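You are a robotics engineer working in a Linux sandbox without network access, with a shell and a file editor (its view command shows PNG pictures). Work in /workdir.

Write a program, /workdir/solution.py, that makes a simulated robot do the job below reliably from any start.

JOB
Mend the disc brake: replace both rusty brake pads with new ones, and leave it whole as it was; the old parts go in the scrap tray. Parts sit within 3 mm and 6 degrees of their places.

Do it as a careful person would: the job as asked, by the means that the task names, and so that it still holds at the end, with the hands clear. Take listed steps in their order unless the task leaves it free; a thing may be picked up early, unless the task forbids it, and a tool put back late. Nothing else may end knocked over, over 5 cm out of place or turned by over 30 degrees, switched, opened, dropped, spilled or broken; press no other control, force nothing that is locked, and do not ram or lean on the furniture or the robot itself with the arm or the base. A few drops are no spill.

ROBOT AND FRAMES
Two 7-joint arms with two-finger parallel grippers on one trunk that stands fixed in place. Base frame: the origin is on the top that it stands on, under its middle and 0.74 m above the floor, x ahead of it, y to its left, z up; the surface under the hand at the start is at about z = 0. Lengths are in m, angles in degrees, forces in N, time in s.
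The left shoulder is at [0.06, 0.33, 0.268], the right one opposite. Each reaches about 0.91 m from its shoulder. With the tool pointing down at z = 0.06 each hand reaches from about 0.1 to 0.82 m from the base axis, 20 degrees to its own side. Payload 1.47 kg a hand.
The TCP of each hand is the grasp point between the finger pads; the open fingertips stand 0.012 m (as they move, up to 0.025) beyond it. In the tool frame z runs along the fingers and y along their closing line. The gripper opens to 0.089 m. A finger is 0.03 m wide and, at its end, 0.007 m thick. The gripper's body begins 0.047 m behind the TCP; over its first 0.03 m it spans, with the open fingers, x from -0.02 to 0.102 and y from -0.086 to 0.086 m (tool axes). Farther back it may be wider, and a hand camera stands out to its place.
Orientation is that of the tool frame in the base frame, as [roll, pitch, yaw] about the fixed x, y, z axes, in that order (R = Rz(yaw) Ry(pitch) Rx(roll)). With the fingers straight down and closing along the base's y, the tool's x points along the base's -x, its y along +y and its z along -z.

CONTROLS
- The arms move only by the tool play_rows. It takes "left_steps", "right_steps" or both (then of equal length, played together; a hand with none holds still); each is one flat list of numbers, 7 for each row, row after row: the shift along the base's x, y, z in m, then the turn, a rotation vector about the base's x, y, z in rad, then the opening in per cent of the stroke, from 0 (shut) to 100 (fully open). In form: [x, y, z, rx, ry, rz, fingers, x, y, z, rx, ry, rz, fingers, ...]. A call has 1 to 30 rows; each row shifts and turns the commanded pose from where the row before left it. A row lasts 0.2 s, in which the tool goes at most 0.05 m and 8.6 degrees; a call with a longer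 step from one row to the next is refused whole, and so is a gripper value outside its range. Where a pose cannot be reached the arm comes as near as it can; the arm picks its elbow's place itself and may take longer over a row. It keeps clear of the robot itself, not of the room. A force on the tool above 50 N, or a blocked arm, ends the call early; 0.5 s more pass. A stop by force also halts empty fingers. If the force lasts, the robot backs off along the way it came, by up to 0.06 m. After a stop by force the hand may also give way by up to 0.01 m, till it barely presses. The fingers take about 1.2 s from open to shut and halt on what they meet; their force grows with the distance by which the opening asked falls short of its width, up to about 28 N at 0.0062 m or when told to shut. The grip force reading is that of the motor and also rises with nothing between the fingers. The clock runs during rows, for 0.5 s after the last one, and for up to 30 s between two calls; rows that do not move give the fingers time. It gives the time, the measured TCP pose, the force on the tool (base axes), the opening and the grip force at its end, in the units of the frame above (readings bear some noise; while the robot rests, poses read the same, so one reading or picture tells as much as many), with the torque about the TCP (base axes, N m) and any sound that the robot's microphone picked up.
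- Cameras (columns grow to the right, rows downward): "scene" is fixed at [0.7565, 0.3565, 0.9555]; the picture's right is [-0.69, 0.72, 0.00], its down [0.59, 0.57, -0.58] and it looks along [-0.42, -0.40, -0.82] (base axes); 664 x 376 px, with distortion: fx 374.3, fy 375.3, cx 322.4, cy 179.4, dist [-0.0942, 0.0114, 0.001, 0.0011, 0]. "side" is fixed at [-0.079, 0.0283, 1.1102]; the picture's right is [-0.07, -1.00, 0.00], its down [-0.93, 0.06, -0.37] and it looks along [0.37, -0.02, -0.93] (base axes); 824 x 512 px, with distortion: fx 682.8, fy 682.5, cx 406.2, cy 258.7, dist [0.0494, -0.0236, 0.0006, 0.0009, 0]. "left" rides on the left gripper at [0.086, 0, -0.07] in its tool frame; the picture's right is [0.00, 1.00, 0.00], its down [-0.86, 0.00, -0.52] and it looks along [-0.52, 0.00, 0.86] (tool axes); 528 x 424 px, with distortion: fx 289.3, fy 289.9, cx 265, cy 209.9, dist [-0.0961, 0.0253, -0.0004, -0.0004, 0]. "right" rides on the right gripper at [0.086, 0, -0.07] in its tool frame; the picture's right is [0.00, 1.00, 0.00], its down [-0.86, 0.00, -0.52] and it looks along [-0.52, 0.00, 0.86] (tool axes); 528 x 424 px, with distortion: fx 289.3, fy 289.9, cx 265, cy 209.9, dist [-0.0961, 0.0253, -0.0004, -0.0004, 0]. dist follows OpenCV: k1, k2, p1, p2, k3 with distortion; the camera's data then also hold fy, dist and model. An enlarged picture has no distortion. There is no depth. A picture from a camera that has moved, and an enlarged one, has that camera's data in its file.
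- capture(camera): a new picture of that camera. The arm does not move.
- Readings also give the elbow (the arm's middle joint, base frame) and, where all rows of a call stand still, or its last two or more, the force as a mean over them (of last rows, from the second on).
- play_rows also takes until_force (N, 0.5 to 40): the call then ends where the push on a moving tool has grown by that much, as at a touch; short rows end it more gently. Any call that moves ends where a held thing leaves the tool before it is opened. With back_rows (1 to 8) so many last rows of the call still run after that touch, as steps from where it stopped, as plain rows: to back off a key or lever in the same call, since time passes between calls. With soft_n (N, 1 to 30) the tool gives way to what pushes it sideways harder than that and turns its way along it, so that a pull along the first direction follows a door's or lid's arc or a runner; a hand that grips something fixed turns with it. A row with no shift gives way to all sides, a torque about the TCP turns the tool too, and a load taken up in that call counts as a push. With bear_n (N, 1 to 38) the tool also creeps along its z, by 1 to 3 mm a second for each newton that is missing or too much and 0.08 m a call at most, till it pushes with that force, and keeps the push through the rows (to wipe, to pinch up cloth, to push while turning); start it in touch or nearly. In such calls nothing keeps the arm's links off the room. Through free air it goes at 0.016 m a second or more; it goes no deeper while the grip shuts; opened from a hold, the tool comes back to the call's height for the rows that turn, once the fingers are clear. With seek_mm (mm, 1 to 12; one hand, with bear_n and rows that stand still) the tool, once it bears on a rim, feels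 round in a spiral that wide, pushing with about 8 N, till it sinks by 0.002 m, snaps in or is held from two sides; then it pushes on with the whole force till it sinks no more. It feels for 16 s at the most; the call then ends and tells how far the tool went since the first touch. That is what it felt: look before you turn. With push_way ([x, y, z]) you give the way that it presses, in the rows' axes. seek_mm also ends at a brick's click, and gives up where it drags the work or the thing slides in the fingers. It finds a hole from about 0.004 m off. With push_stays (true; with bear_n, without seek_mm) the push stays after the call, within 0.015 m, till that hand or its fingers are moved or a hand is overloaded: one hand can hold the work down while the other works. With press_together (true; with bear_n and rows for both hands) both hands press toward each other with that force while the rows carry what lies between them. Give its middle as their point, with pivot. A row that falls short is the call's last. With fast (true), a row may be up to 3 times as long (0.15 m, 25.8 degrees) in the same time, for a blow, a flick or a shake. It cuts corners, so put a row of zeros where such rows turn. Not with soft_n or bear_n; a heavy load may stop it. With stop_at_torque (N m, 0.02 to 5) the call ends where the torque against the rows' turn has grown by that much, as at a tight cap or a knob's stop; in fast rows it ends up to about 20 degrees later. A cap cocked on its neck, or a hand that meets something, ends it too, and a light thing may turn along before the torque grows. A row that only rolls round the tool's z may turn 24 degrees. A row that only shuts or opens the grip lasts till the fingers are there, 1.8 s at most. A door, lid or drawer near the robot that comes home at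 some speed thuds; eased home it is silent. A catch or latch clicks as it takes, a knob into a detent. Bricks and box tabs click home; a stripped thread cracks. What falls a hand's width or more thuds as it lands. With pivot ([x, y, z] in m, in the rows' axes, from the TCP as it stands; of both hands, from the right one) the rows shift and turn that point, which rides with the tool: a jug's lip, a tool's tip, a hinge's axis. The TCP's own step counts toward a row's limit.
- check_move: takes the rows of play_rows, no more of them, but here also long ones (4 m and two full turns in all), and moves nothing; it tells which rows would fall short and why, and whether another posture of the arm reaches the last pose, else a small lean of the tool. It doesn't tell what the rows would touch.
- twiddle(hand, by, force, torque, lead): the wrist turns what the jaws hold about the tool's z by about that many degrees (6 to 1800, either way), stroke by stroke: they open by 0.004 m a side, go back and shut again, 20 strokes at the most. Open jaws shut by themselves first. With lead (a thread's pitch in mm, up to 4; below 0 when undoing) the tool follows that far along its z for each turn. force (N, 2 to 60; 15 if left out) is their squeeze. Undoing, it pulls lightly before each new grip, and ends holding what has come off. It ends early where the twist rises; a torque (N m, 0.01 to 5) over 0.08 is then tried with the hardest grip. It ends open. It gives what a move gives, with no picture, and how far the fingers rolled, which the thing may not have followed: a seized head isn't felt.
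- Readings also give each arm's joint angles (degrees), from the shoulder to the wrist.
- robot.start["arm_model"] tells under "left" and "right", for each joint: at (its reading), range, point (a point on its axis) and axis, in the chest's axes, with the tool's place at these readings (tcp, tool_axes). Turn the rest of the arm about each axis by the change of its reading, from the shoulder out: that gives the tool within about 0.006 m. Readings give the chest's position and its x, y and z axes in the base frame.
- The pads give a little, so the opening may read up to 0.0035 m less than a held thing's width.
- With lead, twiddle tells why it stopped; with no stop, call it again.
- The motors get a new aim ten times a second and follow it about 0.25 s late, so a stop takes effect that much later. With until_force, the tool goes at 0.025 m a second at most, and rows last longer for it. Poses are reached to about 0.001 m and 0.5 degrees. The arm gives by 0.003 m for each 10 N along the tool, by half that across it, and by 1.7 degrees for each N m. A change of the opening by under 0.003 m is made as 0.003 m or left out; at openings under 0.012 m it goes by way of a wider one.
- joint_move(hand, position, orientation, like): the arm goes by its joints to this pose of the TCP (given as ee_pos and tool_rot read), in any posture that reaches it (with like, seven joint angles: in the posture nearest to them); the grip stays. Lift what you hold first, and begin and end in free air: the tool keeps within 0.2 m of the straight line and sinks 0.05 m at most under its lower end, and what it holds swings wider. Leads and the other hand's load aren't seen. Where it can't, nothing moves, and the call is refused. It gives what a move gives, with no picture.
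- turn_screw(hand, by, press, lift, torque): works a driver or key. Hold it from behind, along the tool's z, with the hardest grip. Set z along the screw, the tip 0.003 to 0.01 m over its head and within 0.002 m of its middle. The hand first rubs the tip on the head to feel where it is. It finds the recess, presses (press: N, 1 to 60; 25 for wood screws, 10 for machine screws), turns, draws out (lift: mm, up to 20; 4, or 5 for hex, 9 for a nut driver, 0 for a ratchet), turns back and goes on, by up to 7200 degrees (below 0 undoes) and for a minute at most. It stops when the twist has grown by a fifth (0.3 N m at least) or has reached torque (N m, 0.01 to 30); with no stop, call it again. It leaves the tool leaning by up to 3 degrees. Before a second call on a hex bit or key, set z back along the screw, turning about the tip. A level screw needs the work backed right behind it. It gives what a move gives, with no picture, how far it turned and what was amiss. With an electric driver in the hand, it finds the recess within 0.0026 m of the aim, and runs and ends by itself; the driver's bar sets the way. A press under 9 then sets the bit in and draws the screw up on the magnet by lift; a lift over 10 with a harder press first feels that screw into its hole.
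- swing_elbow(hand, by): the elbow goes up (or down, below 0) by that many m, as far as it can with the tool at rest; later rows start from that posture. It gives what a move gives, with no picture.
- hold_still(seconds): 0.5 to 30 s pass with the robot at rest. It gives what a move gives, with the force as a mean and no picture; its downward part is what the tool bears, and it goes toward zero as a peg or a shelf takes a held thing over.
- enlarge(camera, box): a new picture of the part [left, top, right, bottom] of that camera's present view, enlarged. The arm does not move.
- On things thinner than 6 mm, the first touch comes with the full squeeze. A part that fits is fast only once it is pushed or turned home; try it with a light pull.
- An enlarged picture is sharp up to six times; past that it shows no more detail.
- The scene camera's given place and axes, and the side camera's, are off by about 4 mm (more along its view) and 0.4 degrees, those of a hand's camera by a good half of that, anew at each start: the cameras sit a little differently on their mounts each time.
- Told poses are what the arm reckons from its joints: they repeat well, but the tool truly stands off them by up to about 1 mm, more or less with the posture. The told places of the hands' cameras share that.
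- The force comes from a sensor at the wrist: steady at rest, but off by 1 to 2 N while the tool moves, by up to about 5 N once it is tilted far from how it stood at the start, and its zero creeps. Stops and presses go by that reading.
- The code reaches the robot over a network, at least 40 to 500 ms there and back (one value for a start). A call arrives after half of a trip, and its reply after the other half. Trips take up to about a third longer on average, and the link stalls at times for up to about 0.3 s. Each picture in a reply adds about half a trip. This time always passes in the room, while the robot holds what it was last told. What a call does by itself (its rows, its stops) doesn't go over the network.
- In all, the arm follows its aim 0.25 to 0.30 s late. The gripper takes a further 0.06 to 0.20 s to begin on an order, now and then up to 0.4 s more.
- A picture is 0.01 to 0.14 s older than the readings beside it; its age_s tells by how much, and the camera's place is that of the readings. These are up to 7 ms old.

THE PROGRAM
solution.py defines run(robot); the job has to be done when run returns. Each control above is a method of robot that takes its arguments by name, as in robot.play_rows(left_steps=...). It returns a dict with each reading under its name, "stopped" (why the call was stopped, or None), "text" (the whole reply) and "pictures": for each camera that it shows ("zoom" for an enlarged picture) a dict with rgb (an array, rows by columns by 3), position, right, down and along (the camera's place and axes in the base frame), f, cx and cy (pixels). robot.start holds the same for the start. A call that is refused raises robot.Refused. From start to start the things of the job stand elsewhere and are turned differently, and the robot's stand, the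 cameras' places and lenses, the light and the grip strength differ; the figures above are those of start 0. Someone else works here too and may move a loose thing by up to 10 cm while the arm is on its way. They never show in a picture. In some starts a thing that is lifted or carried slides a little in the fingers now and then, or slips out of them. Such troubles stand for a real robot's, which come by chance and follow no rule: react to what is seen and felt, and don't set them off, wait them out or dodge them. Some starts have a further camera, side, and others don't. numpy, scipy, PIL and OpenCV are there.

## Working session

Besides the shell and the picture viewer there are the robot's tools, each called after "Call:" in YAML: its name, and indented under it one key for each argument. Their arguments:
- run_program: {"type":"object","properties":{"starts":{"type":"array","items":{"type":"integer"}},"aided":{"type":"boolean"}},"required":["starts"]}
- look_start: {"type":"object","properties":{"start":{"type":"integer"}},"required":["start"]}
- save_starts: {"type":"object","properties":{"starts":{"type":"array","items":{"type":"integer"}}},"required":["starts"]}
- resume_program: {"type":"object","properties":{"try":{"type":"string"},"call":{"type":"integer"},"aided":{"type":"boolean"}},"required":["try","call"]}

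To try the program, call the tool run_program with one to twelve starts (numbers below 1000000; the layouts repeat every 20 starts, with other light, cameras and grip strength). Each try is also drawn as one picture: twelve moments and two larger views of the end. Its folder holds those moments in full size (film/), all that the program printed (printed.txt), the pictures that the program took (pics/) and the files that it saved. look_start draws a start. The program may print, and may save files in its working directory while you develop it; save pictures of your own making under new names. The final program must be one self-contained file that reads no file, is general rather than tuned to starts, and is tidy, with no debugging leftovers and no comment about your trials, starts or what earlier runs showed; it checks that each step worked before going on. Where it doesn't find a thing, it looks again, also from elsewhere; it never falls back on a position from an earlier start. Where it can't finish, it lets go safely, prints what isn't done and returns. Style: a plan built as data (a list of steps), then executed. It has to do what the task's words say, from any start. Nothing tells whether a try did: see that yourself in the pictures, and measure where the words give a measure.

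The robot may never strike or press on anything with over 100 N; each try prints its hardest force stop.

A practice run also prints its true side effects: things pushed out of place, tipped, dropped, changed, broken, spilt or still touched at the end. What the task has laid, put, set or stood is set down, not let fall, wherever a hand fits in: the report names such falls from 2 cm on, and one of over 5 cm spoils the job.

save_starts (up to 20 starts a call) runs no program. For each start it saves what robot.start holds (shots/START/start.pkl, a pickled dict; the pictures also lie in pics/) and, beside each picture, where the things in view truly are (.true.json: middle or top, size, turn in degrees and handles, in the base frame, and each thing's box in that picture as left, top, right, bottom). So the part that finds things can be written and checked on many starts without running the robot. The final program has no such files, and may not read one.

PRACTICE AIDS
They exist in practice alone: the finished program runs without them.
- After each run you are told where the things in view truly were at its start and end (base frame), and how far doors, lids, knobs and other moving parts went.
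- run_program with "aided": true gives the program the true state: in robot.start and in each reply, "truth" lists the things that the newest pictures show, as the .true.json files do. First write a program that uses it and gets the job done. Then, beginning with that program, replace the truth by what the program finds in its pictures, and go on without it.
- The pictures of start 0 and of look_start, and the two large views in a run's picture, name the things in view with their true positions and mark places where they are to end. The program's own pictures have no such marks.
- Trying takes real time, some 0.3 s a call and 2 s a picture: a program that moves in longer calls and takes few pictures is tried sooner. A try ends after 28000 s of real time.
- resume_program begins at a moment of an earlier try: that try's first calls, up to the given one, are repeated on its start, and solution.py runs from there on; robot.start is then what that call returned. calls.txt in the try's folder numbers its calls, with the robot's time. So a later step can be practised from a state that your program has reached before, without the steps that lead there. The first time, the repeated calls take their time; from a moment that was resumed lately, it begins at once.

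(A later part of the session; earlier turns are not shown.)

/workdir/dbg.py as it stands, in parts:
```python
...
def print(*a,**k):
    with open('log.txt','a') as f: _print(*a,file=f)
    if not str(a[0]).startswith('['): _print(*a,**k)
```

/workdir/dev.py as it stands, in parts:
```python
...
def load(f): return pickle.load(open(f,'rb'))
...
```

```bash
cd /workdir && cat src/50_steps.py
```

```text
# ---------------------------------------------------------------- the job

PIN_SEATS = {"right": pose((-0.0645, -0.028, 0.1495)), "left": pose((-0.0645, 0.028, 0.1495))}
PAD_SEATS = {"near": pose((-0.0228, 0, 0.096)), "far": pose((0.0228, 0, 0.096), yaw=180)}
BEHIND_PIN = tool_at((-0.0155, 0, 0.015))
PIN_FORCE, PIN_ROCK, PIN_PRESS = 13, 18, 34
PIN_BINDS, PIN_FREE, PIN_AT_FACE = 0.044, 0.054, PIN_LENGTH - HEAD_LENGTH
HOLE_MIDDLE = 0.0295
OPEN_SPOTS = grid([0.2, 0.16, 0.24], [0, -0.06, 0.06, -0.12, 0.12], [0])
SWING_ROOM = grid(*[np.linspace(-0.12, 0.12, 13)] * 2, [0.0, 0.04, 0.08, 0.12])
TRAY_FLOOR = grid(np.linspace(-0.095, 0.095, 30), np.linspace(-0.052, 0.052, 16), [0.012])
TRAY_RIM = frame(0.106, 0.0635, 0.043, 0.005)
GIVE_ALONG, GIVE_ACROSS = 0.0005, 0.00015


def shows_lining(pad, eye):
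    return carry(inv(pad), eye)[0] > 0


def stands_out(pin, seat):
    return gap_between(pin, seat @ pose((HOLE_MIDDLE, 0, 0))) - HOLE_MIDDLE


def pin_at(seat, out, droop=0, yaw=0):
    """A pin that stands out beyond its seat, pivoted in its hole."""
    return seat @ pose((HOLE_MIDDLE, 0, 0), yaw, -droop) @ pose((-HOLE_MIDDLE - out, 0, 0))


def droop_at(out):
    """How far a pin that is left alone in its hole droops, as it runs out of support."""
    return np.interp(out, (0.035, 0.053, 0.064, 0.068, 0.071), (0, 2.7, 4.5, 6.3, 9))


def lies_in_tray(pad, tray):
    body = carry(inv(tray) @ pad, PAD_POINTS)
    return np.all(np.abs(body[:, :2]) < (0.112, 0.07)) and body[:, 2].mean() < 0.045


def same_pad(first, second):
    return np.linalg.norm(carry(first, (0, 0, TAB_MIDDLE)) - carry(second, (0, 0, TAB_MIDDLE))) < 0.012


class Job:
    """The hands, what they have seen, and the steps that they can do."""

    def __init__(self, robot):
        self.seen = {}
        self.left, self.right = Hand(robot, "left", self.seen), Hand(robot, "right", self.seen)
        self.brake_for = {}
        self.empty_slots = list(PAD_SEATS)
        self.failed_grips = []
        self.tray_covered = 0

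    # -- looking

    def look_round(self, hand, *things):
        hand.calibrate()
        view = hand.look()
        for thing in things:
            found = thing.find(view, (0.36, 0.2 * hand.outward), 0.36, slack=0.18)
            if found:
                self.seen[thing] = found[0]
        if BRAKE in self.seen:
            self.seen[TABS] = self.seen[BRAKE]

    def measure_brake(self, hand):
        """Fits the caliper in this hand's own close view, so that the arm's errors cancel out."""
        rough, view = hand.locate(BRAKE)
        guesses = [rough @ pose((0, y, 0), yaw) for y, yaw in product((0, 0.007, -0.007), (0, 4, -4, 8, -8))]
        brake, support = best_fit(CALIPER_EDGES, view, guesses, (0.005, 0.005, 0.003, 0.2, 0.2, 3))
        log("brake", hand.side, par(brake), support)  #DBG
        if support < 0.6:
            raise Trouble("the caliper is not seen clearly")
        self.seen[BRAKE] = self.seen[TABS] = self.brake_for[hand] = brake
        return brake, view

    def look_at_hole(self, hand, side):
        """The seat of a pin, and the pin if it is in its hole."""
        brake, view = self.measure_brake(hand)
        seat, mask = brake @ PIN_SEATS[side], brass(view)
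        head = grid(np.linspace(0.002, 0.022, 6), [-0.004, 0.004], [0.002])
        places = np.array([(out, droop_at(out), yaw) for out in np.arange(-0.002, 0.074, 0.002) for yaw in range(-4, 5, 2)])
        shares = np.array([sample(mask, view.project(carry(pin_at(seat, *place), head))).mean() for place in places])
        if shares.max() < 0.6:
            return seat, None
        out, droop, yaw = places[shares > 0.97 * shares.max()].mean(0)
        pin, support = best_fit(HEAD_EDGES, view, [pin_at(seat, out + more, droop, yaw) for more in (0, 0.004, -0.004)],
                                (0.003, 0.002, 0.0003, 0, 0, 1), 0.7)
        log("pin in hole", round(out, 4), "out", round(stands_out(pin, seat), 4), par(inv(seat) @ pin), support)  #DBG
        return seat, pin

    @staticmethod
    def measure_pin(hand):
        """Finds where the pin sits in the fingers."""
        view = hand.look(carry(hand.held, (0.04, 0, 0)), 2.2)
        guesses = [hand.held @ pose((x, 0, z), pitch=pitch)
                   for pitch, x, z in product((0, 10, -10), (0, 0.004, -0.004), (0, -0.004, 0.004, -0.008))]
        pin, support = best_fit(GRIPPED_HEAD_EDGES, view, guesses, (0.004, 0.0003, 0.004, 0, 4, 0.3), 0.85)
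        log("pin in hand", par(inv(hand.held) @ pin), par(pin), support)  #DBG
        if support > 0.6:
            hand.load.placement = inv(hand.tool) @ pin

    @staticmethod
    def measure_pad(hand):
        """Finds where the pad sits in the fingers; it may have slid in them or swung about the grip."""
        pattern, cue = hand.load.part.pattern, GREEN if hand.load.part is NEW_PAD else RUST_ON_YELLOW
        view = hand.look(carry(hand.held, (0, 0, 0.05)), 1.3)
        grip, looks = hand.tool @ pose((0, 0, GRIP_DEPTH)), pattern.looks([view], hand.held[:3, 3])
        slides = grid(np.arange(-0.012, 0.013, 0.003), [0], np.arange(-0.009, 0.025, 0.003)) @ grip[:3, :3].T
        guesses = []
        for swing in range(-45, 46, 5):
            swung = grip @ pose(pitch=swing) @ inv(grip) @ hand.held
            scores = pattern.scores(looks, swung, slides) - 3 * np.linalg.norm(slides, axis=1) - 0.002 * abs(swing)
            guesses.append((scores.max(), shifted(swung, *slides[scores.argmax()])))
        guesses = [hand.held] + [guess for _, guess in sorted(guesses, key=lambda entry: -entry[0])]
        model = pad_edges(cue, shows_lining(hand.held, view.origin), held=True)
        pad, support = best_fit(model, view, guesses, (0.005, 0.002, 0.005, 1, 5, 2), 0.82)
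        log("pad in hand", par(inv(hand.held) @ pad), par(pad), "tool", par(inv(pad) @ hand.tool), support)  #DBG
        if support < 0.45:
            raise Trouble("the pad in the fingers is not seen clearly")
        hand.load.placement = inv(hand.tool) @ pad

    # -- checks

    def pin_stands_out(self, hand, side, least, most):
        seat, pin = self.look_at_hole(hand, side)
        return pin is not None and least < stands_out(pin, seat) < most

    def tray_holds_more(self, hand):
        hand.open()
        tray, view = hand.locate(TRAY)
        covered = 1 - share(view, yellow, carry(tray, TRAY_FLOOR))
        log("tray covered", covered, "rim", share(view, yellow, carry(tray, TRAY_RIM)))  #DBG
        if covered < self.tray_covered + 0.08 or share(view, yellow, carry(tray, TRAY_RIM)) < 0.9:
            return False
        self.tray_covered = covered
        return True

    def brake_holds(self, hand, count):
        brake, view = self.measure_brake(hand)
        self.empty_slots = []
        for place, seat in PAD_SEATS.items():
            pad, support = fit(pad_edges(GREEN, lowest=0.07), [view], brake @ seat, (0.0003, 0.001, 0.003, 1, 0.2, 0.5))
            there = share(view, green, carry(brake @ seat, TAB_ROOT))
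            log("pad seated", place, par(inv(brake @ seat) @ pad), support, there)  #DBG
            if there < 0.6 or support < 0.6 or gap_between(pad, brake @ seat) > 0.005:
                self.empty_slots.append(place)
        return len(PAD_SEATS) - len(self.empty_slots) >= count

    # -- fallen parts

    def room_for(self, tool, grip):
        """How clear the opened hand stays, on its last way to a pose, of the bench and of what stands on it."""
        points = hand_points(grip.width + grip.play)
        tips = points[:, 2] > fingertips(grip.width + grip.play) - 0.006
        way = carry(tool, np.concatenate([points[~tips], carry(APPROACH, points)]))
        tips = carry(tool, points[tips]) + (0, 0, 0.002)
        return min(clearance(self.seen, way, [TABS]) - 0.003, way[:, 2].min(),
                   clearance(self.seen, tips, [TABS]), tips[:, 2].min())

    def choose_grip(self, hand, part, placement):
        """The plainest grip for which there is room and reach."""
        def drawbacks(grip):
            tool = placement @ grip.tool
            lean = np.degrees(np.arccos(np.clip(-tool[2, 2], -1, 1)))
            outreach = carry(tool, (0.1, 0, -0.07))[0] - tool[0, 3]
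            return (lean + 60 * grip.makeshift + 50 * outreach + 100 * self.failed_grips.count(grip)
                    + 40 * (not 8 < hand.wound(tool) < 352) - 40000 * min(0, self.room_for(tool, grip)))

        for grip in sorted(part.grips, key=drawbacks)[:8]:
            if self.room_for(placement @ grip.tool, grip) > -0.003 and hand.reaches(placement @ grip.tool):
                log("grip", part.grips.index(grip), grip.width, grip.makeshift, par(placement @ grip.tool), self.room_for(placement @ grip.tool, grip))  #DBG
                return grip
        raise Trouble(f"{part.name} lies where the fingers cannot get at it")

    def retrieve(self, hand, part, wanted):
        """Picks up a fallen part; one that lies awkwardly is first shifted into the open."""
        for _ in range(3):
            placement, view = hand.find_fallen(part, wanted)
            if part is PIN:
                placement = pose(placement[:3, 3], heading(placement[:3, 0]), -np.degrees(np.arcsin(placement[2, 0])))
            elif shows_lining(placement, view.origin) == (share(view, part.colour, carry(placement, PAD_BACK)) > 0.5):
                placement = placement @ pose(yaw=180)
            hand.left_at = carry(placement, part.points.mean(0))
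            grip = self.choose_grip(hand, part, placement)
            self.failed_grips.append(grip)
            ready = placement @ grip.tool @ APPROACH
            above = shifted(ready, z=max(0.02, 0.17 - ready[2, 3]))
            hand.open(grip.width + grip.play)
            hand.travel(above)
            if not hand.feel(ready, 6):
                hand.move(above)
                raise Trouble(f"the hand met something on its way to {part.name}")
            hand.pick(part, placement, grip)
            hand.move(ready, 0.004)
            self.failed_grips.clear()
            if not grip.makeshift:
                return hand.move(above, 0.006)
            self.set_down(hand)
        raise Trouble(f"{part.name} could not be gripped as the job needs")

    def retrieve_pad(self, hand, part, wanted):
        """Picks up a fallen pad by its tab, and leans the hand so that the pad's weight swings it in line."""
        self.retrieve(hand, part, wanted)
        side = np.sign(hand.load.placement[0, 3]) if abs(hand.load.placement[0, 3]) > 0.05 else 0
        upright = tool_at(hand.tool[:3, 3], tool_yaw(hand.tool))
        upright = shifted(upright, z=max(0, (0.33 if clearance(self.seen, carry(upright, SWING_ROOM)) < 0 else 0.2) - upright[2, 3]))
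        hand.move(shifted(hand.tool, z=upright[2, 3] - hand.tool[2, 3]), 0.01)
        hand.move(upright @ pose(pitch=30 * side))
        hand.play([np.zeros(6)] * 10)
        hand.move(upright)
        if side:
            turned = carry(inv(hand.load.placement), (0, 0, -0.1))[0] * side > 0
            hand.load.placement = inv(tab_grip(0, turned).tool @ pose((0, 0, -0.006)))

    def set_down(self, hand):
        """Puts the load on the bench, as it hangs, where there is most room."""
        part, middle = hand.load.part, carry(hand.held, hand.load.part.points.mean(0))
        middle[2] = carry(hand.held, part.points)[:, 2].min()
        moves = [pose(spot, yaw) @ pose(-middle) for spot in OPEN_SPOTS for yaw in range(0, 360, 45)]
        points = np.concatenate([carry(hand.tool, hand.points()), carry(hand.held @ part.grips[0].tool, hand_points(0.03))]
                                if part is PIN else [carry(hand.tool, hand.points())])
        for move in sorted(moves, key=lambda move: -min(0.06, clearance(self.seen, carry(move, points)))):
            if 20 < hand.wound(move @ hand.tool) < 340 and hand.reaches(move @ hand.tool):
                over = shifted(move @ hand.tool, z=0.03)
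                hand.travel(over)
                hand.feel(shifted(over, z=-0.05), 3, 0.003)
                return hand.let_go()
        raise Trouble(f"there is no room to set {part.name} down")

    # -- pins

    @staticmethod
    def work_pin(hand, seat, goal):
        """Slides the held pin along its hole till it stands out by `goal` or stalls.

        The pin can bind harder than the fingers hold it, so it is rocked under a bounded force,
        while the hand gives way to what pushes it sideways.
        """
        way = np.sign(stands_out(hand.held, seat) - goal) * seat[:3, 0]
        goal_point, roll, progress = carry(seat, (-goal, 0, 0)), 0, [0.0]

        def stroke(advance, new_roll):
            across = hand.force - (hand.force @ way) * way
            axis = pose(hand.held[:3, 3], heading(seat[:3, 0]))
            rocked = axis @ pose(roll=new_roll - roll) @ inv(axis) @ hand.tool
            hand.play(hand.rows_to(shifted(rocked, *(advance * way + GIVE_ACROSS * across)), 0.003))

        for _ in range(60):
            before = hand.held[:3, 3]
            remaining = (goal_point - before) @ way
            if remaining < 0.0003 or len(progress) > 5 and sum(progress[-3:]) < 0.0005:
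                break
            new_roll = -PIN_ROCK if roll > 0 else PIN_ROCK
            preload = 0.7 * GIVE_ALONG * (PIN_FORCE + hand.force @ way)
            stroke(min(min(progress[-1], remaining) + preload, 0.006), new_roll)
            roll = new_roll
            progress.append((hand.held[:3, 3] - before) @ way)
        log("worked", len(progress), "out", round(stands_out(hand.held, seat), 4), "mm/stroke", (np.array(progress) * 1e3).round(1)[2::3], hand.force)  #DBG
        stroke(0.7 * GIVE_ALONG * hand.force @ way, 0)

    def take_pin(self, hand, side):
        """Grips a pin in its hole, or wherever it has fallen."""
        _, pin = self.look_at_hole(hand, side)
        if pin is None:
            return self.retrieve(hand, PIN, lambda found: found[2, 3] < 0.1)
        hand.move(shifted(pin @ HEAD_GRIP.tool, z=0.09))
        hand.pick(PIN, pin, HEAD_GRIP)

    def slide_pin(self, hand, side, goal):
        """Slides the held pin till it stands out by `goal`, and leaves it resting in its hole."""
        seat = self.brake_for[hand] @ PIN_SEATS[side]
        if stands_out(hand.held, seat) > PIN_AT_FACE - 0.005:
            self.enter_pin(hand, seat)
        if stands_out(hand.held, seat) > PIN_BINDS > goal:
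            self.measure_pin(hand)
            hand.move(hand.holding_at(pin_at(seat, stands_out(hand.held, seat))), 0.003)
            hand.feel(hand.holding_at(pin_at(seat, PIN_BINDS)), 8)
            log("pushed to", stands_out(hand.held, seat), hand.force)  #DBG
        if min(goal, stands_out(hand.held, seat)) < PIN_BINDS:
            self.work_pin(hand, seat, min(goal, PIN_FREE))
        elif hand.feel(hand.holding_at(pin_at(seat, goal)), 10, 0.003):
            hand.move(hand.holding_at(pin_at(seat, goal, 0.7 * droop_at(goal))), 0.002)
        hand.let_go()

    def enter_pin(self, hand, seat):
        """Brings the tip of a loose pin into its hole."""
        def standing_out(distance, y=0.0, z=0.0):
            return hand.holding_at(seat @ pose((-distance, y, z)))

        hand.travel(standing_out(PIN_AT_FACE + 0.03))
        for y, z in ((0, 0), (0, 0.002), (0, -0.002), (0.002, 0), (-0.002, 0), (0, 0.004), (0, -0.004)):
            self.measure_pin(hand)
            hand.settle(standing_out(PIN_AT_FACE + 0.006, y, z))
            hand.feel(standing_out(PIN_AT_FACE - 0.009, y, z), 4, 0.003)
            log("entered", y, z, stands_out(hand.held, seat), hand.force)  #DBG
            if stands_out(hand.held, seat) < PIN_AT_FACE - 0.005:
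                return
            hand.move(standing_out(PIN_AT_FACE + 0.03))
        raise Trouble("the pin does not find its hole")

    def press_pin(self, hand, side):
        """Pushes the pin home with the side of the shut fingers."""
        seat, pin = self.look_at_hole(hand, side)
        if pin is None:
            raise Trouble("the pin is not in its hole")
        ready = seat @ pose((-stands_out(pin, seat) - 0.008, 0, 0)) @ BEHIND_PIN
        hand.open(0)
        hand.move(shifted(ready, z=0.05))
        hand.settle(ready)
        hand.feel(seat @ pose((PIN_PRESS * GIVE_ALONG, 0, 0)) @ BEHIND_PIN, PIN_PRESS, 0.002)
        log("pressed", par(inv(seat @ BEHIND_PIN) @ hand.tool), hand.force)  #DBG
        hand.play(hand.rows_to(ready, 0.01))
        hand.move(shifted(ready, z=0.05))

    # -- pads

    def pull_pad(self, hand, part, places):
        """Lifts a pad out of one of the slots; False if there is none, or if that has failed before."""
        brake, view = self.measure_brake(hand)
        for pad in (brake @ PAD_SEATS[place] for place in places):
            grip = PULL_GRIPS[shows_lining(pad, view.origin)]
            log("there", share(view, part.colour, carry(pad, TAB_ROOT)))  #DBG
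            if share(view, part.colour, carry(pad, TAB_ROOT)) > 0.7 and self.failed_grips.count(grip) < 2:
                self.failed_grips.append(grip)
                hand.travel(shifted(pad @ grip.tool @ APPROACH, z=0.03))
                hand.pick(part, pad, grip)
                self.failed_grips.clear()
                hand.move(shifted(pad @ grip.tool, z=0.04), 0.006)
                hand.move(shifted(pad @ grip.tool, z=0.09), 0.012)
                return True
        return False

    def take_rusty_pad(self, hand, place):
        def wanted(pad):
            return not (place == "near" and same_pad(pad, self.seen[BRAKE] @ PAD_SEATS["far"])
                        or lies_in_tray(pad, self.seen[TRAY]))

        if not self.pull_pad(hand, RUSTY_PAD, [place]):
            self.retrieve_pad(hand, RUSTY_PAD, wanted)

    def lay_pad(self, hand, foot_x):
        tray, _ = hand.locate(TRAY)
        self.measure_pad(hand)
        foot = tray @ pose((foot_x, 0, FLOOR + 0.008))
        reach = carry(pose(pitch=25) @ TOOL_DOWN, (0, 0, GRIP_DEPTH) - hand.load.placement[:3, 3])
        first_tilt, radius = np.degrees(np.arctan2(reach[0], reach[2])), np.linalg.norm(reach)

        def leaning(tilt):
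            grip = carry(pose(pitch=tilt), (0, 0, radius))
            return foot @ tool_at(grip, pitch=25) @ pose((0, 0, -GRIP_DEPTH))

        hand.move(shifted(leaning(first_tilt), z=0.05))
        for tilt in np.linspace(first_tilt, 83, 2 + int(abs(83 - first_tilt) / 15)):
            if not hand.feel(leaning(tilt), 14):
                break
        log("laid", first_tilt, radius, par(hand.tool), hand.force)  #DBG
        hand.let_go()

    def take_new_pad(self, hand):
        """Takes a pad that sits badly in its slot, else one that has fallen, else the next from the holder."""
        def wanted(pad):
            return not any(same_pad(pad, self.seen[BRAKE] @ seat)
                           for place, seat in PAD_SEATS.items() if place not in self.empty_slots)

        if self.pull_pad(hand, NEW_PAD, self.empty_slots):
            return
        ways = [lambda: self.unrack_pad(hand), lambda: self.retrieve_pad(hand, NEW_PAD, wanted)]
        first, second = ways if hand.left_at is None else reversed(ways)
        try:
            first()
        except NotFound:
            second()

    def unrack_pad(self, hand):
        rough, view = hand.locate(RACKED_PAD)
        lining = share(view, green, carry(rough, PAD_BACK)) < 0.5
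        pad, support = fit(pad_edges(GREEN, lowest=0.045), [view], rough, (0.003, 0.003, 0.002, 0.5, 1, 2),
                           (0.004, 0.002, 0.001))
        log("racked pad", lining, par(pad), support)  #DBG
        pad = pad @ pose(yaw=180 * lining)
        self.seen[RACK] = pad @ pose((RACK_PITCH / 2, 0, -0.01))
        grip = tab_grip(-20, lining if len(self.empty_slots) == 2 else "far" in self.empty_slots)
        hand.travel(pad @ grip.tool @ APPROACH)
        hand.pick(NEW_PAD, pad, grip)
        self.seen[RACKED_PAD] = RACKED_PAD.faced(pad @ pose((RACK_PITCH, 0, 0)))
        hand.move(shifted(hand.tool, z=0.04), 0.006)

    def seat_pad(self, hand):
        place = min(self.empty_slots, key=lambda place: abs(wrap(tool_yaw(hand.holding_at(PAD_SEATS[place])))))
        seat = self.brake_for[hand] @ PAD_SEATS[place]
        top = CALIPER_TOP - seat[2, 3]

        def raised(height, inward=0.0):
            return hand.holding_at(seat @ pose((inward, 0, height)))

        hand.travel(raised(top + 0.03))
        for inward in (0, -0.001, 0.001):
            self.measure_pad(hand)
            hand.settle(raised(top + 0.005, 0.002))
            if hand.feel(raised(top - 0.01, 0.002), 6):
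                hand.settle(raised(top - 0.01, inward))
                hand.feel(raised(-0.004, inward), 8)
            log("pad down", par(inv(seat) @ hand.held), hand.force)  #DBG
            if (inv(seat) @ hand.held)[2, 3] < 0.008:
                break
            hand.move(raised(top + 0.03), 0.01)
        else:
            raise Trouble("the pad does not go down into its slot")
        hand.let_go()

    def stand_back(self, hand):
        """Goes to rest. A part still in hand is left in the caliper if it sits in it, else set down on the bench."""
        if hand.load:
            points = carry(inv(self.seen[BRAKE]) @ hand.held, hand.load.part.points)
            if np.any(np.all(np.abs(points) < (0.04, 0.045, CALIPER_TOP), axis=1)):
                hand.let_go()
            else:
                self.set_down(hand)
        hand.travel(hand.rest)
```

```bash
cd /workdir && cat src/60_plan.py; cat dev.py; cat lg.sh; cat tr.py; ls runs | tail -30
```

```text
# ---------------------------------------------------------------- the plan

@dataclass
class Step:
    """One item of the plan. `take`, `do` and `check` are each a method of Job followed by its arguments.

    `take` is skipped while the hand still holds the part; the step counts as done once `check` says so.
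    If a `vital` step fails, the later ones cannot be done.
    """
    what: str
    hand: str
    do: tuple
    take: tuple = ()
    check: tuple = ()
    vital: bool = True


def pin_step(verb, side, goal, least, most):
    """A pin slides in the fingers while it binds, so it is gripped afresh and measured for each stretch."""
    return Step(f"{verb} the {side} pin", "right", take=(Job.take_pin, side), do=(Job.slide_pin, side, goal),
                check=(Job.pin_stands_out, side, least, most))


def draw_back(side):
    """The pin ends clear of both pads, with its tip still resting in the caliper's wall."""
    return [pin_step("loosen", side, 0.028, 0.018, 1),
            pin_step("free", side, PIN_FREE, PIN_BINDS, 1),
            pin_step("park", side, 0.0675, 0.0662, 0.0695)]


def put_back(side):
    return [pin_step("start", side, 0.028, -1, 0.04),
            pin_step("advance", side, 0.005, -1, 0.013),
            Step(f"press the {side} pin home", "right", (Job.press_pin, side),
                 check=(Job.pin_stands_out, side, -1, 0.0005), vital=False)]


def clear(hand):
    return Step(f"clear the {hand} hand", hand, (Job.stand_back,))


PLAN = [
    Step("look round on the left", "left", (Job.look_round, RACKED_PAD)),
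    clear("left"),
    Step("look round on the right", "right", (Job.look_round, BRAKE, TRAY)),
    *draw_back("right"),
    *draw_back("left"),
    Step("scrap the near rusty pad", "right",
         take=(Job.take_rusty_pad, "near"), do=(Job.lay_pad, -0.03), check=(Job.tray_holds_more,), vital=False),
    Step("scrap the far rusty pad", "right",
         take=(Job.take_rusty_pad, "far"), do=(Job.lay_pad, -0.086), check=(Job.tray_holds_more,), vital=False),
    clear("right"),
    Step("fit the first new pad", "left", take=(Job.take_new_pad,), do=(Job.seat_pad,), check=(Job.brake_holds, 1)),
    Step("fit the second new pad", "left", take=(Job.take_new_pad,), do=(Job.seat_pad,), check=(Job.brake_holds, 2)),
    clear("left"),
    *put_back("left"),
    *put_back("right"),
    clear("right"),
]
ATTEMPTS = 6


def carry_out(job, step):
    """Tries a step till its check passes; False if it never does."""
    hand = getattr(job, step.hand)

    def call(method, *arguments):
        try:
            outcome = method(job, hand, *arguments)
            return outcome is None or outcome
        except (Trouble, hand.robot.Refused) as trouble:
            print(f"{step.what}: {trouble}")
            return False

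    for _ in range(ATTEMPTS):
        mark(job, step)  #DBG
        worked = (hand.load or not step.take or call(*step.take)) and call(*step.do)
        if not hand.load and (call(*step.check) if step.check else worked):
            hand.left_at = None
            job.failed_grips.clear()
            return True
    return False


def run(robot):
    robot = Spy(robot)  #DBG
    job, undone = Job(robot), []
    first = restore(job)  #DBG
    for index, step in enumerate(PLAN):
        if not first <= index <= LAST: continue  #DBG
        if not carry_out(job, step):
            undone.append(step)
            carry_out(job, clear(step.hand))
            if step.vital:
                undone += PLAN[index + 1:]
                break
    print("Not done: " + "; ".join(step.what for step in undone) if undone else "Done.")
import glob,pickle,json,sys
for f in sorted(glob.glob('/workdir/src/*.py')): exec(compile(open(f).read(),f,'exec'))
np.set_printoptions(precision=4,suppress=True,linewidth=170)
from mont import mont
def log(*a):
    if VERB: print(*a)
VERB=False
def load(f): return pickle.load(open(f,'rb'))
def draw(view,model,P,scale=2,reach=None,im=None,col=(0,255,255)):
    if im is None:
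        im=cv2.resize(np.clip(view.rgb[:,:,::-1]*255,0,255).astype(np.uint8),None,fx=scale,fy=scale,interpolation=cv2.INTER_CUBIC)
    for e in model:
        w=e.placed(P); px=view.project(w.at[w.seen_from(view.origin)])
        for u in px: cv2.circle(im,tuple(int(round(x)) for x in (u+0.5)*scale-0.5),1,col,-1)
    return im
def par(P):
    return np.r_[P[:3,3]*1000,Rotation.from_matrix(P[:3,:3]).as_euler('xyz',degrees=True)].round(2)
def adjust(make,p0,data,iters=3,reach=0.001,reg=1e-3):
    """refine model parameters; data = list of (view, placement)"""
    p=np.array(p0,float)
    for it in range(iters):
        J=[];r=[]
        m0=make(p); ms=[make(p+1e-6*e) for e in np.eye(len(p))]
        for view,P in data:
            for k,e in enumerate(m0):
                at,n,px,_=find_edges(view,e,P,reach)
                if not len(at): continue
                idx=[np.argmin(np.abs(e.at-a).sum(1)) for a in at]
                f=lambda m:np.sum((view.project(carry(P,m[k].at[idx]))-px)*n,1)
                r0=f(m0); r.append(r0); J.append(np.stack([(f(m)-r0)/1e-6 if len(m[k].at)==len(e.at) else 0*r0 for m in ms],1))
        J=np.vstack(J);r=np.concatenate(r); w=1/(1+r**2/1.0)**2
        p-=np.linalg.solve(J.T@(J*w[:,None])+np.eye(len(p))*reg*1e9,J.T@(w*r))
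    return p,np.median(np.abs(r))
def truthB(s):
    th={}
    for f in glob.glob(f'/workdir/shots/{s%20}/pics/*.true.json'):
        for t in json.load(open(f))['things']: th.setdefault(t['name'],{})[tuple(t.get('centre',t.get('top')))]=t
    B=np.mean(list(th['rusty brake pad']),0)*[1,1,0]
    return B,th
def calib(s,h):
    names={'left':['surveyL','calL1'],'right':['surveyR','calR1','dish','tray']}[h]
    return camera_shift([load(f'/workdir/runs/008_start{s}/{n}.pkl') for n in names])[0]
def ortho(view,P,yr,zr,res=0.0002,x=0):
    ys=np.arange(yr[0],yr[1],res); zs=np.arange(zr[1],zr[0],-res)
    Y,Z=np.meshgrid(ys,zs); pts=carry(P,np.stack([0*Y+x,Y,Z],-1)); px=view.project(pts).astype(np.float32)
    im=cv2.remap(np.clip(view.rgb[:,:,::-1]**0.7*255,0,255).astype(np.uint8),px[...,0],px[...,1],cv2.INTER_CUBIC)
    for y in np.arange(-0.2,0.2,0.01):
        u=int(round((y-yr[0])/res)); cv2.line(im,(u,0),(u,8),(255,0,0)); cv2.putText(im,'%d'%round(y*1000),(u-8,20),0,0.35,(255,0,0))
        w=int(round((zr[1]-y)/res)); cv2.line(im,(0,w),(8,w),(255,0,0)); cv2.putText(im,'%d'%round(y*1000),(10,w+3),0,0.35,(255,0,0))
    return im
def gain_of(p):
    m=np.median(p['rgb'][:250].reshape(-1,3),0); return m.mean()/m
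_c={}
def V(s,n,run='008',h=None):
    h=h or ('left' if n in('surveyL','calL','calL1','rack') else 'right')
    if (s,h) not in _c: _c[s,h]=(calib(s,h),gain_of(load(f'/workdir/runs/008_start{s}/survey{h[0].upper()}.pkl')))
    return View(load(f'/workdir/runs/{run}_start{s}/{n}.pkl'),*_c[s,h])
#!/bin/bash
# lg.sh run [from-pattern]
sed -n "/${2:-== scrap the near}/,\$p" runs/$1/log.txt | grep -v "   find\|brake right\|brake left\|pad seated" | sed 's/stopped in row \([0-9]*\) ([a-z]* hand): /r\1 /; s/the force on the tool changed by as much as was asked.*\[(\[/touch [([/; s/\(\.[0-9][0-9][0-9][0-9]\)[0-9]*/\1/g' | cut -c1-${3:-210}
import sys,glob,pickle
run=sys.argv[1]; names=sys.argv[2].split(',')
last=None
for f in sorted(glob.glob(f'runs/{run}/p*.pkl')):
    p=pickle.load(open(f,'rb')); t=p.get('truth') or []
    if isinstance(t,dict): t=t['things']
    row=[(x['name'][:14],[round(v,3) for v in x.get('centre',x.get('top'))],x.get('yaw'),x.get('tilt')) for x in t if any(n in x['name'] for n in names)]
    if row and row!=last: print(f[-8:-4],row); last=row
012_start1
013_start1
014_start1
015_start1
016_start1
017_start1
018_start0
018_start2
018_start3
018_start4
019_start0
019_start3
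019_start4
020_start0
021_start16
022_start4
023_start0
023_start16
023_start17
023_start6
024_start0
024_start16
024_start17
024_start6
025_start1
025_start2
025_start5
025_start7
025_start8
025_start9
```

View /workdir/start0/pics/000_side.png

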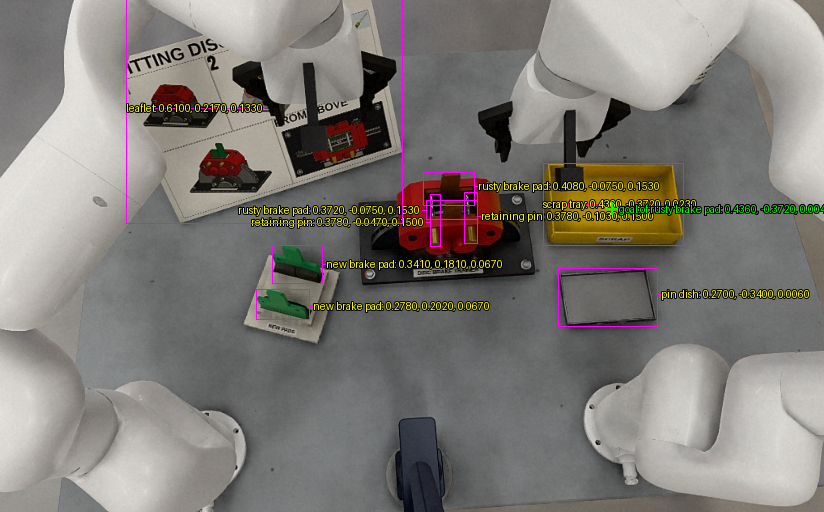

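```bash
cd /workdir && for s in 5 8; do echo "##### $s"; ./lg.sh 025_start$s "== fit the first" 200; done
```

```text
##### 5
[230 314s] == fit the first new pad
[232 318s] there 0.0
[232 318s] there 0.0
[234 325s] racked pad True [ 196.2  242.6    9.7   -0.     0.3 -170. ] 0.9454
[250 350s] pad in hand [-0.5  0.2  0.5 -0.   0.7  0. ] [411.2  25.4 192.8  -0.    0.5 179.9] tool [  3.7   0.9  99.4 179.9  19.7   0.4] 0.9179
[256 353s] DROPPED a new pad at [0.4069, 0.024, 0.251] width 0.0
[257 359s] LOST a new pad [ 410.5   25.6  151.7   -0.4   -0.  -179.9] the held thing left the tool
fit the first new pad: a new pad slipped out of the fingers
[260 361s] == fit the first new pad
[262 362s] there 0.0
[262 362s] there 0.0
[271 368s]    fallen a new pad [275.2 226.5  35.3  21.    5.  177. ] 0.46
[277 374s]    fallen a new pad [ 406.9  -18.7  236.9  139.6    8.9 -175.3] 0.46
[293 387s]    fallen a new pad [ 278.5  238.4   53.9   10.9    7.  -179.8] 0.36
[306 400s]    fallen a new pad [483.2 448.5  39.3  -2.9  10.8  35.4] 0.26
[323 413s]    fallen a new pad [ 401.5  -29.2  232.9  134.6   15.5 -175.3] 0.5
[333 422s]    fallen a new pad [405.2  14.5 109.9  -6.5   5.6   8.6] 0.63
[334 422s] grip 9 0.028 False [ 413.9   28.6  219.9 -173.5   -5.6 -171.4] 0.0331
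[353 453s] pad in hand [-11.4   7.5 -31.1   0.1  11.  -10.7] [355.8  31.9 165.7   0.1  10.7 -10.8] tool [ -12.8   -5.4  132.3 -178.7   10.7 -168.9] 0.7241
[357 458s]    STOP r4 touch [([0.3553, 0.0191, 0.2965], [-0.2, 0.6, -2.4], 0.0286)]
[358 459s] pad down [ 2.1 -0.8 67.1 -0.1  0.1  0.3] [-0.3  0.5 -3.1]
[360 461s] pad in hand [-13.9  -2.6  -2.1  -0.9   7.8  -0.5] [351.6  23.3 190.   -0.7   8.   -0.9] tool [ -17.2   -5.   133.2 -178.    18.5 -168.3] 0.7379
[368 470s]    STOP r6 touch [([0.3476, 0.0207, 0.2713], [0.5, -0.3, -2.6], 0.0286)]
[369 471s] pad down [-1.5  0.4 40.7 -0.   0.1 -0.1] [ 0.6 -0.1 -3.4]
[371 473s] pad in hand [ 17.3  -0.7   3.1   0.9 -13.5   1.1] [381.9  24.8 195.1   1.1 -13.2   1. ] tool [  -3.3   -1.4  134.6 -179.5    5.1 -169.9] 0.6206
[375 478s]    STOP r3 touch [([0.365, 0.0231, 0.2959], [0.1, 0.4, -2.5], 0.0286)]
[376 479s] pad down [ 2.1 -0.7 64.1 -0.1  0.1 -0.1] [-0.2  0.3 -2.8]
fit the first new pad: the pad does not go down into its slot
[377 480s] == fit the first new pad
[379 481s] pad in hand [-12.1  -2.9   1.6  -3.6  11.2  -2.8] [353.4  21.4 193.8  -3.7  11.4  -3. ] tool [ -17.2   -6.5  132.   179.4   16.8 -167.6] 0.6758
[387 490s]    STOP r5 touch [([0.3488, 0.0188, 0.272], [0.8, -0.7, -2.5], 0.0286)]
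[388 491s] pad down [-0.2  0.8 42.9  0.1  0.1 -0.1] [ 0.7 -1.6 -3. ]
[390 493s] pad in hand [ 14.1  -2.1   0.6   0.6 -12.1   1.2] [379.5  25.1 192.    1.1 -11.7   1.1] tool [  -3.1   -2.4  135.1  177.6    4.8 -169.2] 0.6137
[394 498s]    STOP r3 touch [([0.3654, 0.0225, 0.2963], [-0.1, 0.4, -2.3], 0.0286)]
[395 499s] pad down [ 1.7  0.4 63.6 -0.1 -0.1 -0. ] [ 0.   0.1 -2.6]
[397 501s] pad in hand [-13.2  -3.    2.1  -3.7  11.4  -2.8] [353.1  22.2 194.7  -3.4  11.5  -2.8] tool [ -16.4   -7.6  132.1  176.6   16.7 -167. ] 0.6965
[405 510s]    STOP r5 touch [([0.3508, 0.0183, 0.273], [0.5, -1.7, -2.5], 0.0286)]
[406 511s] pad down [ 0.9  1.2 43.6  0.2  0.2  0.4] [ 0.5 -1.5 -3. ]
fit the first new pad: the pad does not go down into its slot
[407 512s] == fit the first new pad
[409 513s] pad in hand [ 14.1  -1.9   0.    0.5 -11.6   1.3] [380.3  22.8 192.    0.4 -11.7   1.2] tool [  -3.5   -3.9  135.5  174.7    5.2 -168.7] 0.6137
[413 518s]    STOP r3 touch [([0.3652, 0.0212, 0.2967], [-0.2, 0.3, -2.3], 0.0286)]
[414 519s] pad down [ 1.9 -0.5 64.  -0.2  0.3 -0.1] [-0.2  0.2 -2.6]
[416 521s] pad in hand [-11.5  -2.2   0.9  -2.5  10.7  -1.8] [353.7  22.8 193.1  -2.5  10.6  -1.9] tool [ -17.    -7.2  133.6  174.6   16.2 -167.2] 0.6758
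[424 530s]    STOP r6 touch [([0.3485, 0.0176, 0.2726], [1.0, -1.9, -3.1], 0.0286)]
[425 531s] pad down [-0.9 -0.1 42.1 -0.1 -0.   0.2] [ 0.7 -2.  -1.6]
[426 532s]    STOP r3 the held thing left the tool; the commanded pose is now the measured one [([0.3476, 0.0196, 0.2928], [0.1, 0.6, -0.2], 0.0)]
[427 533s] LOST a new pad [364.1  28.4 159.1   0.7   0.3   0.4] r3 the held thing left the tool; the commanded pose is now the measured one
fit the first new pad: a new pad slipped out of the fingers
[429 534s] == fit the first new pad
[431 536s] there 0.1457
[431 536s] there 0.0
[440 542s]    fallen a new pad [380.1  26.5 150.2   2.   16.9 178.4] 0.75
[441 542s] grip 29 0.028 False [ 353.9   31.1  257.6 -178.1    1.9  177.9] 0.0734
[460 572s] pad in hand [-0.2  0.5 -8.8  0.5 -0.4  1.6] [ 410.7   25.3  182.3    0.7   -0.3 -178.3] tool [  -2.     0.4  107.3 -180.   -14.7   -1.4] 0.5970
[466 581s] pad down [-0.8  0.5 -2.  -0.1  0.1  0. ] [1.8 0.8 2.4]
[471 587s] == fit the second new pad
[473 588s] there 0.0005
[475 595s] racked pad False [ 271.2  256.1    9.2    0.     0.8 -170. ] 0.9545
[491 618s] pad in hand [-3.1  0.2 -8.  -0.2  2.2 -0.3] [362.4  25.  183.6  -0.2   2.7  -0.3] tool [ -5.6  -1.2 107.9 180.   22.3 180. ] 0.9241
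[499 629s]    STOP r12 touch [([0.3608, 0.0242, 0.204], [0.1, 1.0, -2.9], 0.0279)]
[500 630s] pad down [ 0.5  0.4 -1.2  0.  -0.1 -0.1] [ 1.3  2.9 -2.6]
Done.
##### 8
[193 266s] == fit the first new pad
[195 270s] there 0.0
[195 270s] there 0.0
[197 277s] racked pad True [217.9 267.5  11.7  -0.3  -0.3 157.2] 0.9545
[213 301s] pad in hand [ 0.5 -0.7 -1.3  0.2 -0.1  0. ] [ 410.5   25.3  190.8    0.8   -0.3 -179.8] tool [  4.2   1.  101.6 179.9  20.2  -0.1] 0.8955
[218 304s] DROPPED a new pad at [0.4049, 0.0245, 0.2542] width 0.0
[219 309s] LOST a new pad [ 409.2   25.9  152.6   -0.2    0.1 -179.7] the held thing left the tool
fit the first new pad: a new pad slipped out of the fingers
[222 311s] == fit the first new pad
[224 313s] there 0.0
[224 313s] there 0.0555
[233 319s]    fallen a new pad [285.8 238.4  25.4  -1.1   0.2 -22.9] 0.54
[239 325s]    fallen a new pad [ 407.1   69.1  233.4 -138.8    9.9  174.8] 0.42
[280 359s]    fallen a new pad [392.9  -2.5 115.9 -16.7  13.1   2.2] 0.64
[281 359s] grip 8 0.028 False [ 409.9   30.   220.3 -163.7    1.3 -173.5] 0.0296
[290 376s] gripped width 0.0343
fit the first new pad: the fingers did not get hold of a new pad
[294 381s] == fit the second new pad
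[296 382s] there 0.0
[298 388s] racked pad False [287.8 237.7  11.2  -0.3  -0.2 157.2] 0.9454
[313 405s] DROPPED a new pad at [0.3063, 0.1934, 0.3452] width 0.0
[314 411s] LOST a new pad [303.6 197.1 245.3  -0.4   0.  125.6] the held thing left the tool
fit the second new pad: a new pad slipped out of the fingers
[316 415s] == fit the second new pad
[318 417s] there 0.0
[318 417s] there 0.0642
[327 424s]    fallen a new pad [257.4 127.8  33.4 142.8  79.7  60. ] 0.74
[328 424s] grip 0 0.028 False [265.4  55.1  39.4 172.3  36.5  92.1] 0.0020
[336 452s]    STOP r18 touch [([0.2678, 0.0483, 0.0308], [1.1, 0.0, 0.2], 0.0439)]
[336 452s] touched [-0.4  0.7 11.2 -0.1 -0.2  0.2]
[349 484s] pad in hand [  0.6  -0.3 -33.1  -0.2  -2.5  -0.1] [367.3  24.6 159.4  -0.5  -2.7   0.1] tool [   5.4   -0.3  140.   179.7   -2.4 -179.9] 0.3862
fit the second new pad: the pad in the fingers is not seen clearly
[349 484s] == fit the second new pad
[351 485s] pad in hand [ -3.1   0.3 -19.2  -0.1   1.9   0.2] [362.   25.  172.5  -0.3   2.4   0.3] tool [ -1.   -0.4 126.2 179.9   1.9 179.8] 0.3448
fit the second new pad: the pad in the fingers is not seen clearly
[351 485s] == fit the second new pad
[353 487s] pad in hand [  0.9  -0.4 -31.4   0.    5.    0.2] [367.1  24.8 160.5   0.2   5.    0.3] tool [ -13.     0.5  137.8 -180.     5.   179.8] 0.3931
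fit the second new pad: the pad in the fingers is not seen clearly
[353 487s] == fit the second new pad
[355 488s] pad in hand [  0.6  -0.3 -31.5  -0.7   5.2  -0.4] [366.5  25.  160.5  -0.8   5.4  -0.3] tool [ -13.2   -1.4  137.9  179.3    5.2 -179.6] 0.4
fit the second new pad: the pad in the fingers is not seen clearly
[355 488s] == fit the second new pad
[357 490s] pad in hand [ -1.7   0.9 -26.2   0.7   3.9   0.4] [364.4  26.2 165.8   0.6   4.1   0.5] tool [  -7.3    0.7  133.  -179.3    3.9  179.6] 0.3724
fit the second new pad: the pad in the fingers is not seen clearly
[357 490s] == clear the left hand
```

```bash
cd /workdir && cat mont.py; ls runs/025_start5/*.pkl | grep "/p" | tr '\n' ' '; python3 - <<'E'
from dev import *
ims=[]
for f in ['025_start5/p262','025_start8/p224','025_start8/p296','025_start5/p353']:
    p=load('runs/'+f+'.pkl'); ims.append(p['rgb'][:,:,::-1]); print(p['rgb'].shape,p['state']['left_gripper_width'])
im=np.vstack([np.hstack(ims[:2]),np.hstack(ims[2:])]); cv2.imwrite('v/a.png',im)
E
```

```text
import sys,cv2,numpy as np
def mont(files,out,cols=3,scale=1.0):
    ims=[cv2.imread(f) if isinstance(f,str) else f for f in files]
    ims=[cv2.resize(i,None,fx=scale,fy=scale,interpolation=cv2.INTER_CUBIC if scale>1 else cv2.INTER_AREA) for i in ims]
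    H=max(i.shape[0] for i in ims);W=max(i.shape[1] for i in ims)
    rows=(len(ims)+cols-1)//cols
    o=np.zeros((rows*H,cols*W,3),np.uint8)
    for k,i in enumerate(ims): o[k//cols*H:k//cols*H+i.shape[0],k%cols*W:k%cols*W+i.shape[1]]=i
    cv2.imwrite(out,o)
if __name__=='__main__':
    mont(sys.argv[3:],'v/a.png',int(sys.argv[1]),float(sys.argv[2]))
runs/025_start5/p003.pkl runs/025_start5/p004.pkl runs/025_start5/p008.pkl runs/025_start5/p009.pkl runs/025_start5/p011.pkl runs/025_start5/p037.pkl runs/025_start5/p039.pkl runs/025_start5/p060.pkl runs/025_start5/p062.pkl runs/025_start5/p079.pkl runs/025_start5/p081.pkl runs/025_start5/p103.pkl runs/025_start5/p105.pkl runs/025_start5/p127.pkl runs/025_start5/p129.pkl runs/025_start5/p146.pkl runs/025_start5/p148.pkl runs/025_start5/p164.pkl runs/025_start5/p165.pkl runs/025_start5/p176.pkl runs/025_start5/p179.pkl runs/025_start5/p196.pkl runs/025_start5/p199.pkl runs/025_start5/p215.pkl runs/025_start5/p216.pkl runs/025_start5/p228.pkl runs/025_start5/p232.pkl runs/025_start5/p234.pkl runs/025_start5/p250.pkl runs/025_start5/p260.pkl runs/025_start5/p262.pkl runs/025_start5/p265.pkl runs/025_start5/p269.pkl runs/025_start5/p271.pkl runs/025_start5/p275.pkl runs/025_start5/p277.pkl runs/025_start5/p280.pkl runs/025_start5/p287.pkl runs/025_start5/p291.pkl runs/025_start5/p293.pkl runs/025_start5/p296.pkl runs/025_start5/p299.pkl runs/025_start5/p304.pkl runs/025_start5/p306.pkl runs/025_start5/p309.pkl runs/025_start5/p315.pkl runs/025_start5/p321.pkl runs/025_start5/p323.pkl runs/025_start5/p327.pkl runs/025_start5/p331.pkl runs/025_start5/p333.pkl runs/025_start5/p353.pkl runs/025_start5/p360.pkl runs/025_start5/p371.pkl runs/025_start5/p379.pkl runs/025_start5/p390.pkl runs/025_start5/p397.pkl runs/025_start5/p409.pkl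 runs/025_start5/p416.pkl runs/025_start5/p429.pkl runs/025_start5/p431.pkl runs/025_start5/p434.pkl runs/025_start5/p438.pkl runs/025_start5/p440.pkl runs/025_start5/p460.pkl runs/025_start5/p471.pkl runs/025_start5/p473.pkl runs/025_start5/p475.pkl runs/025_start5/p491.pkl runs/025_start5/p505.pkl (425, 528, 3) 0.0
(425, 528, 3) 0.0
(425, 528, 3) 0.0504
(425, 528, 3) 0.0286
```

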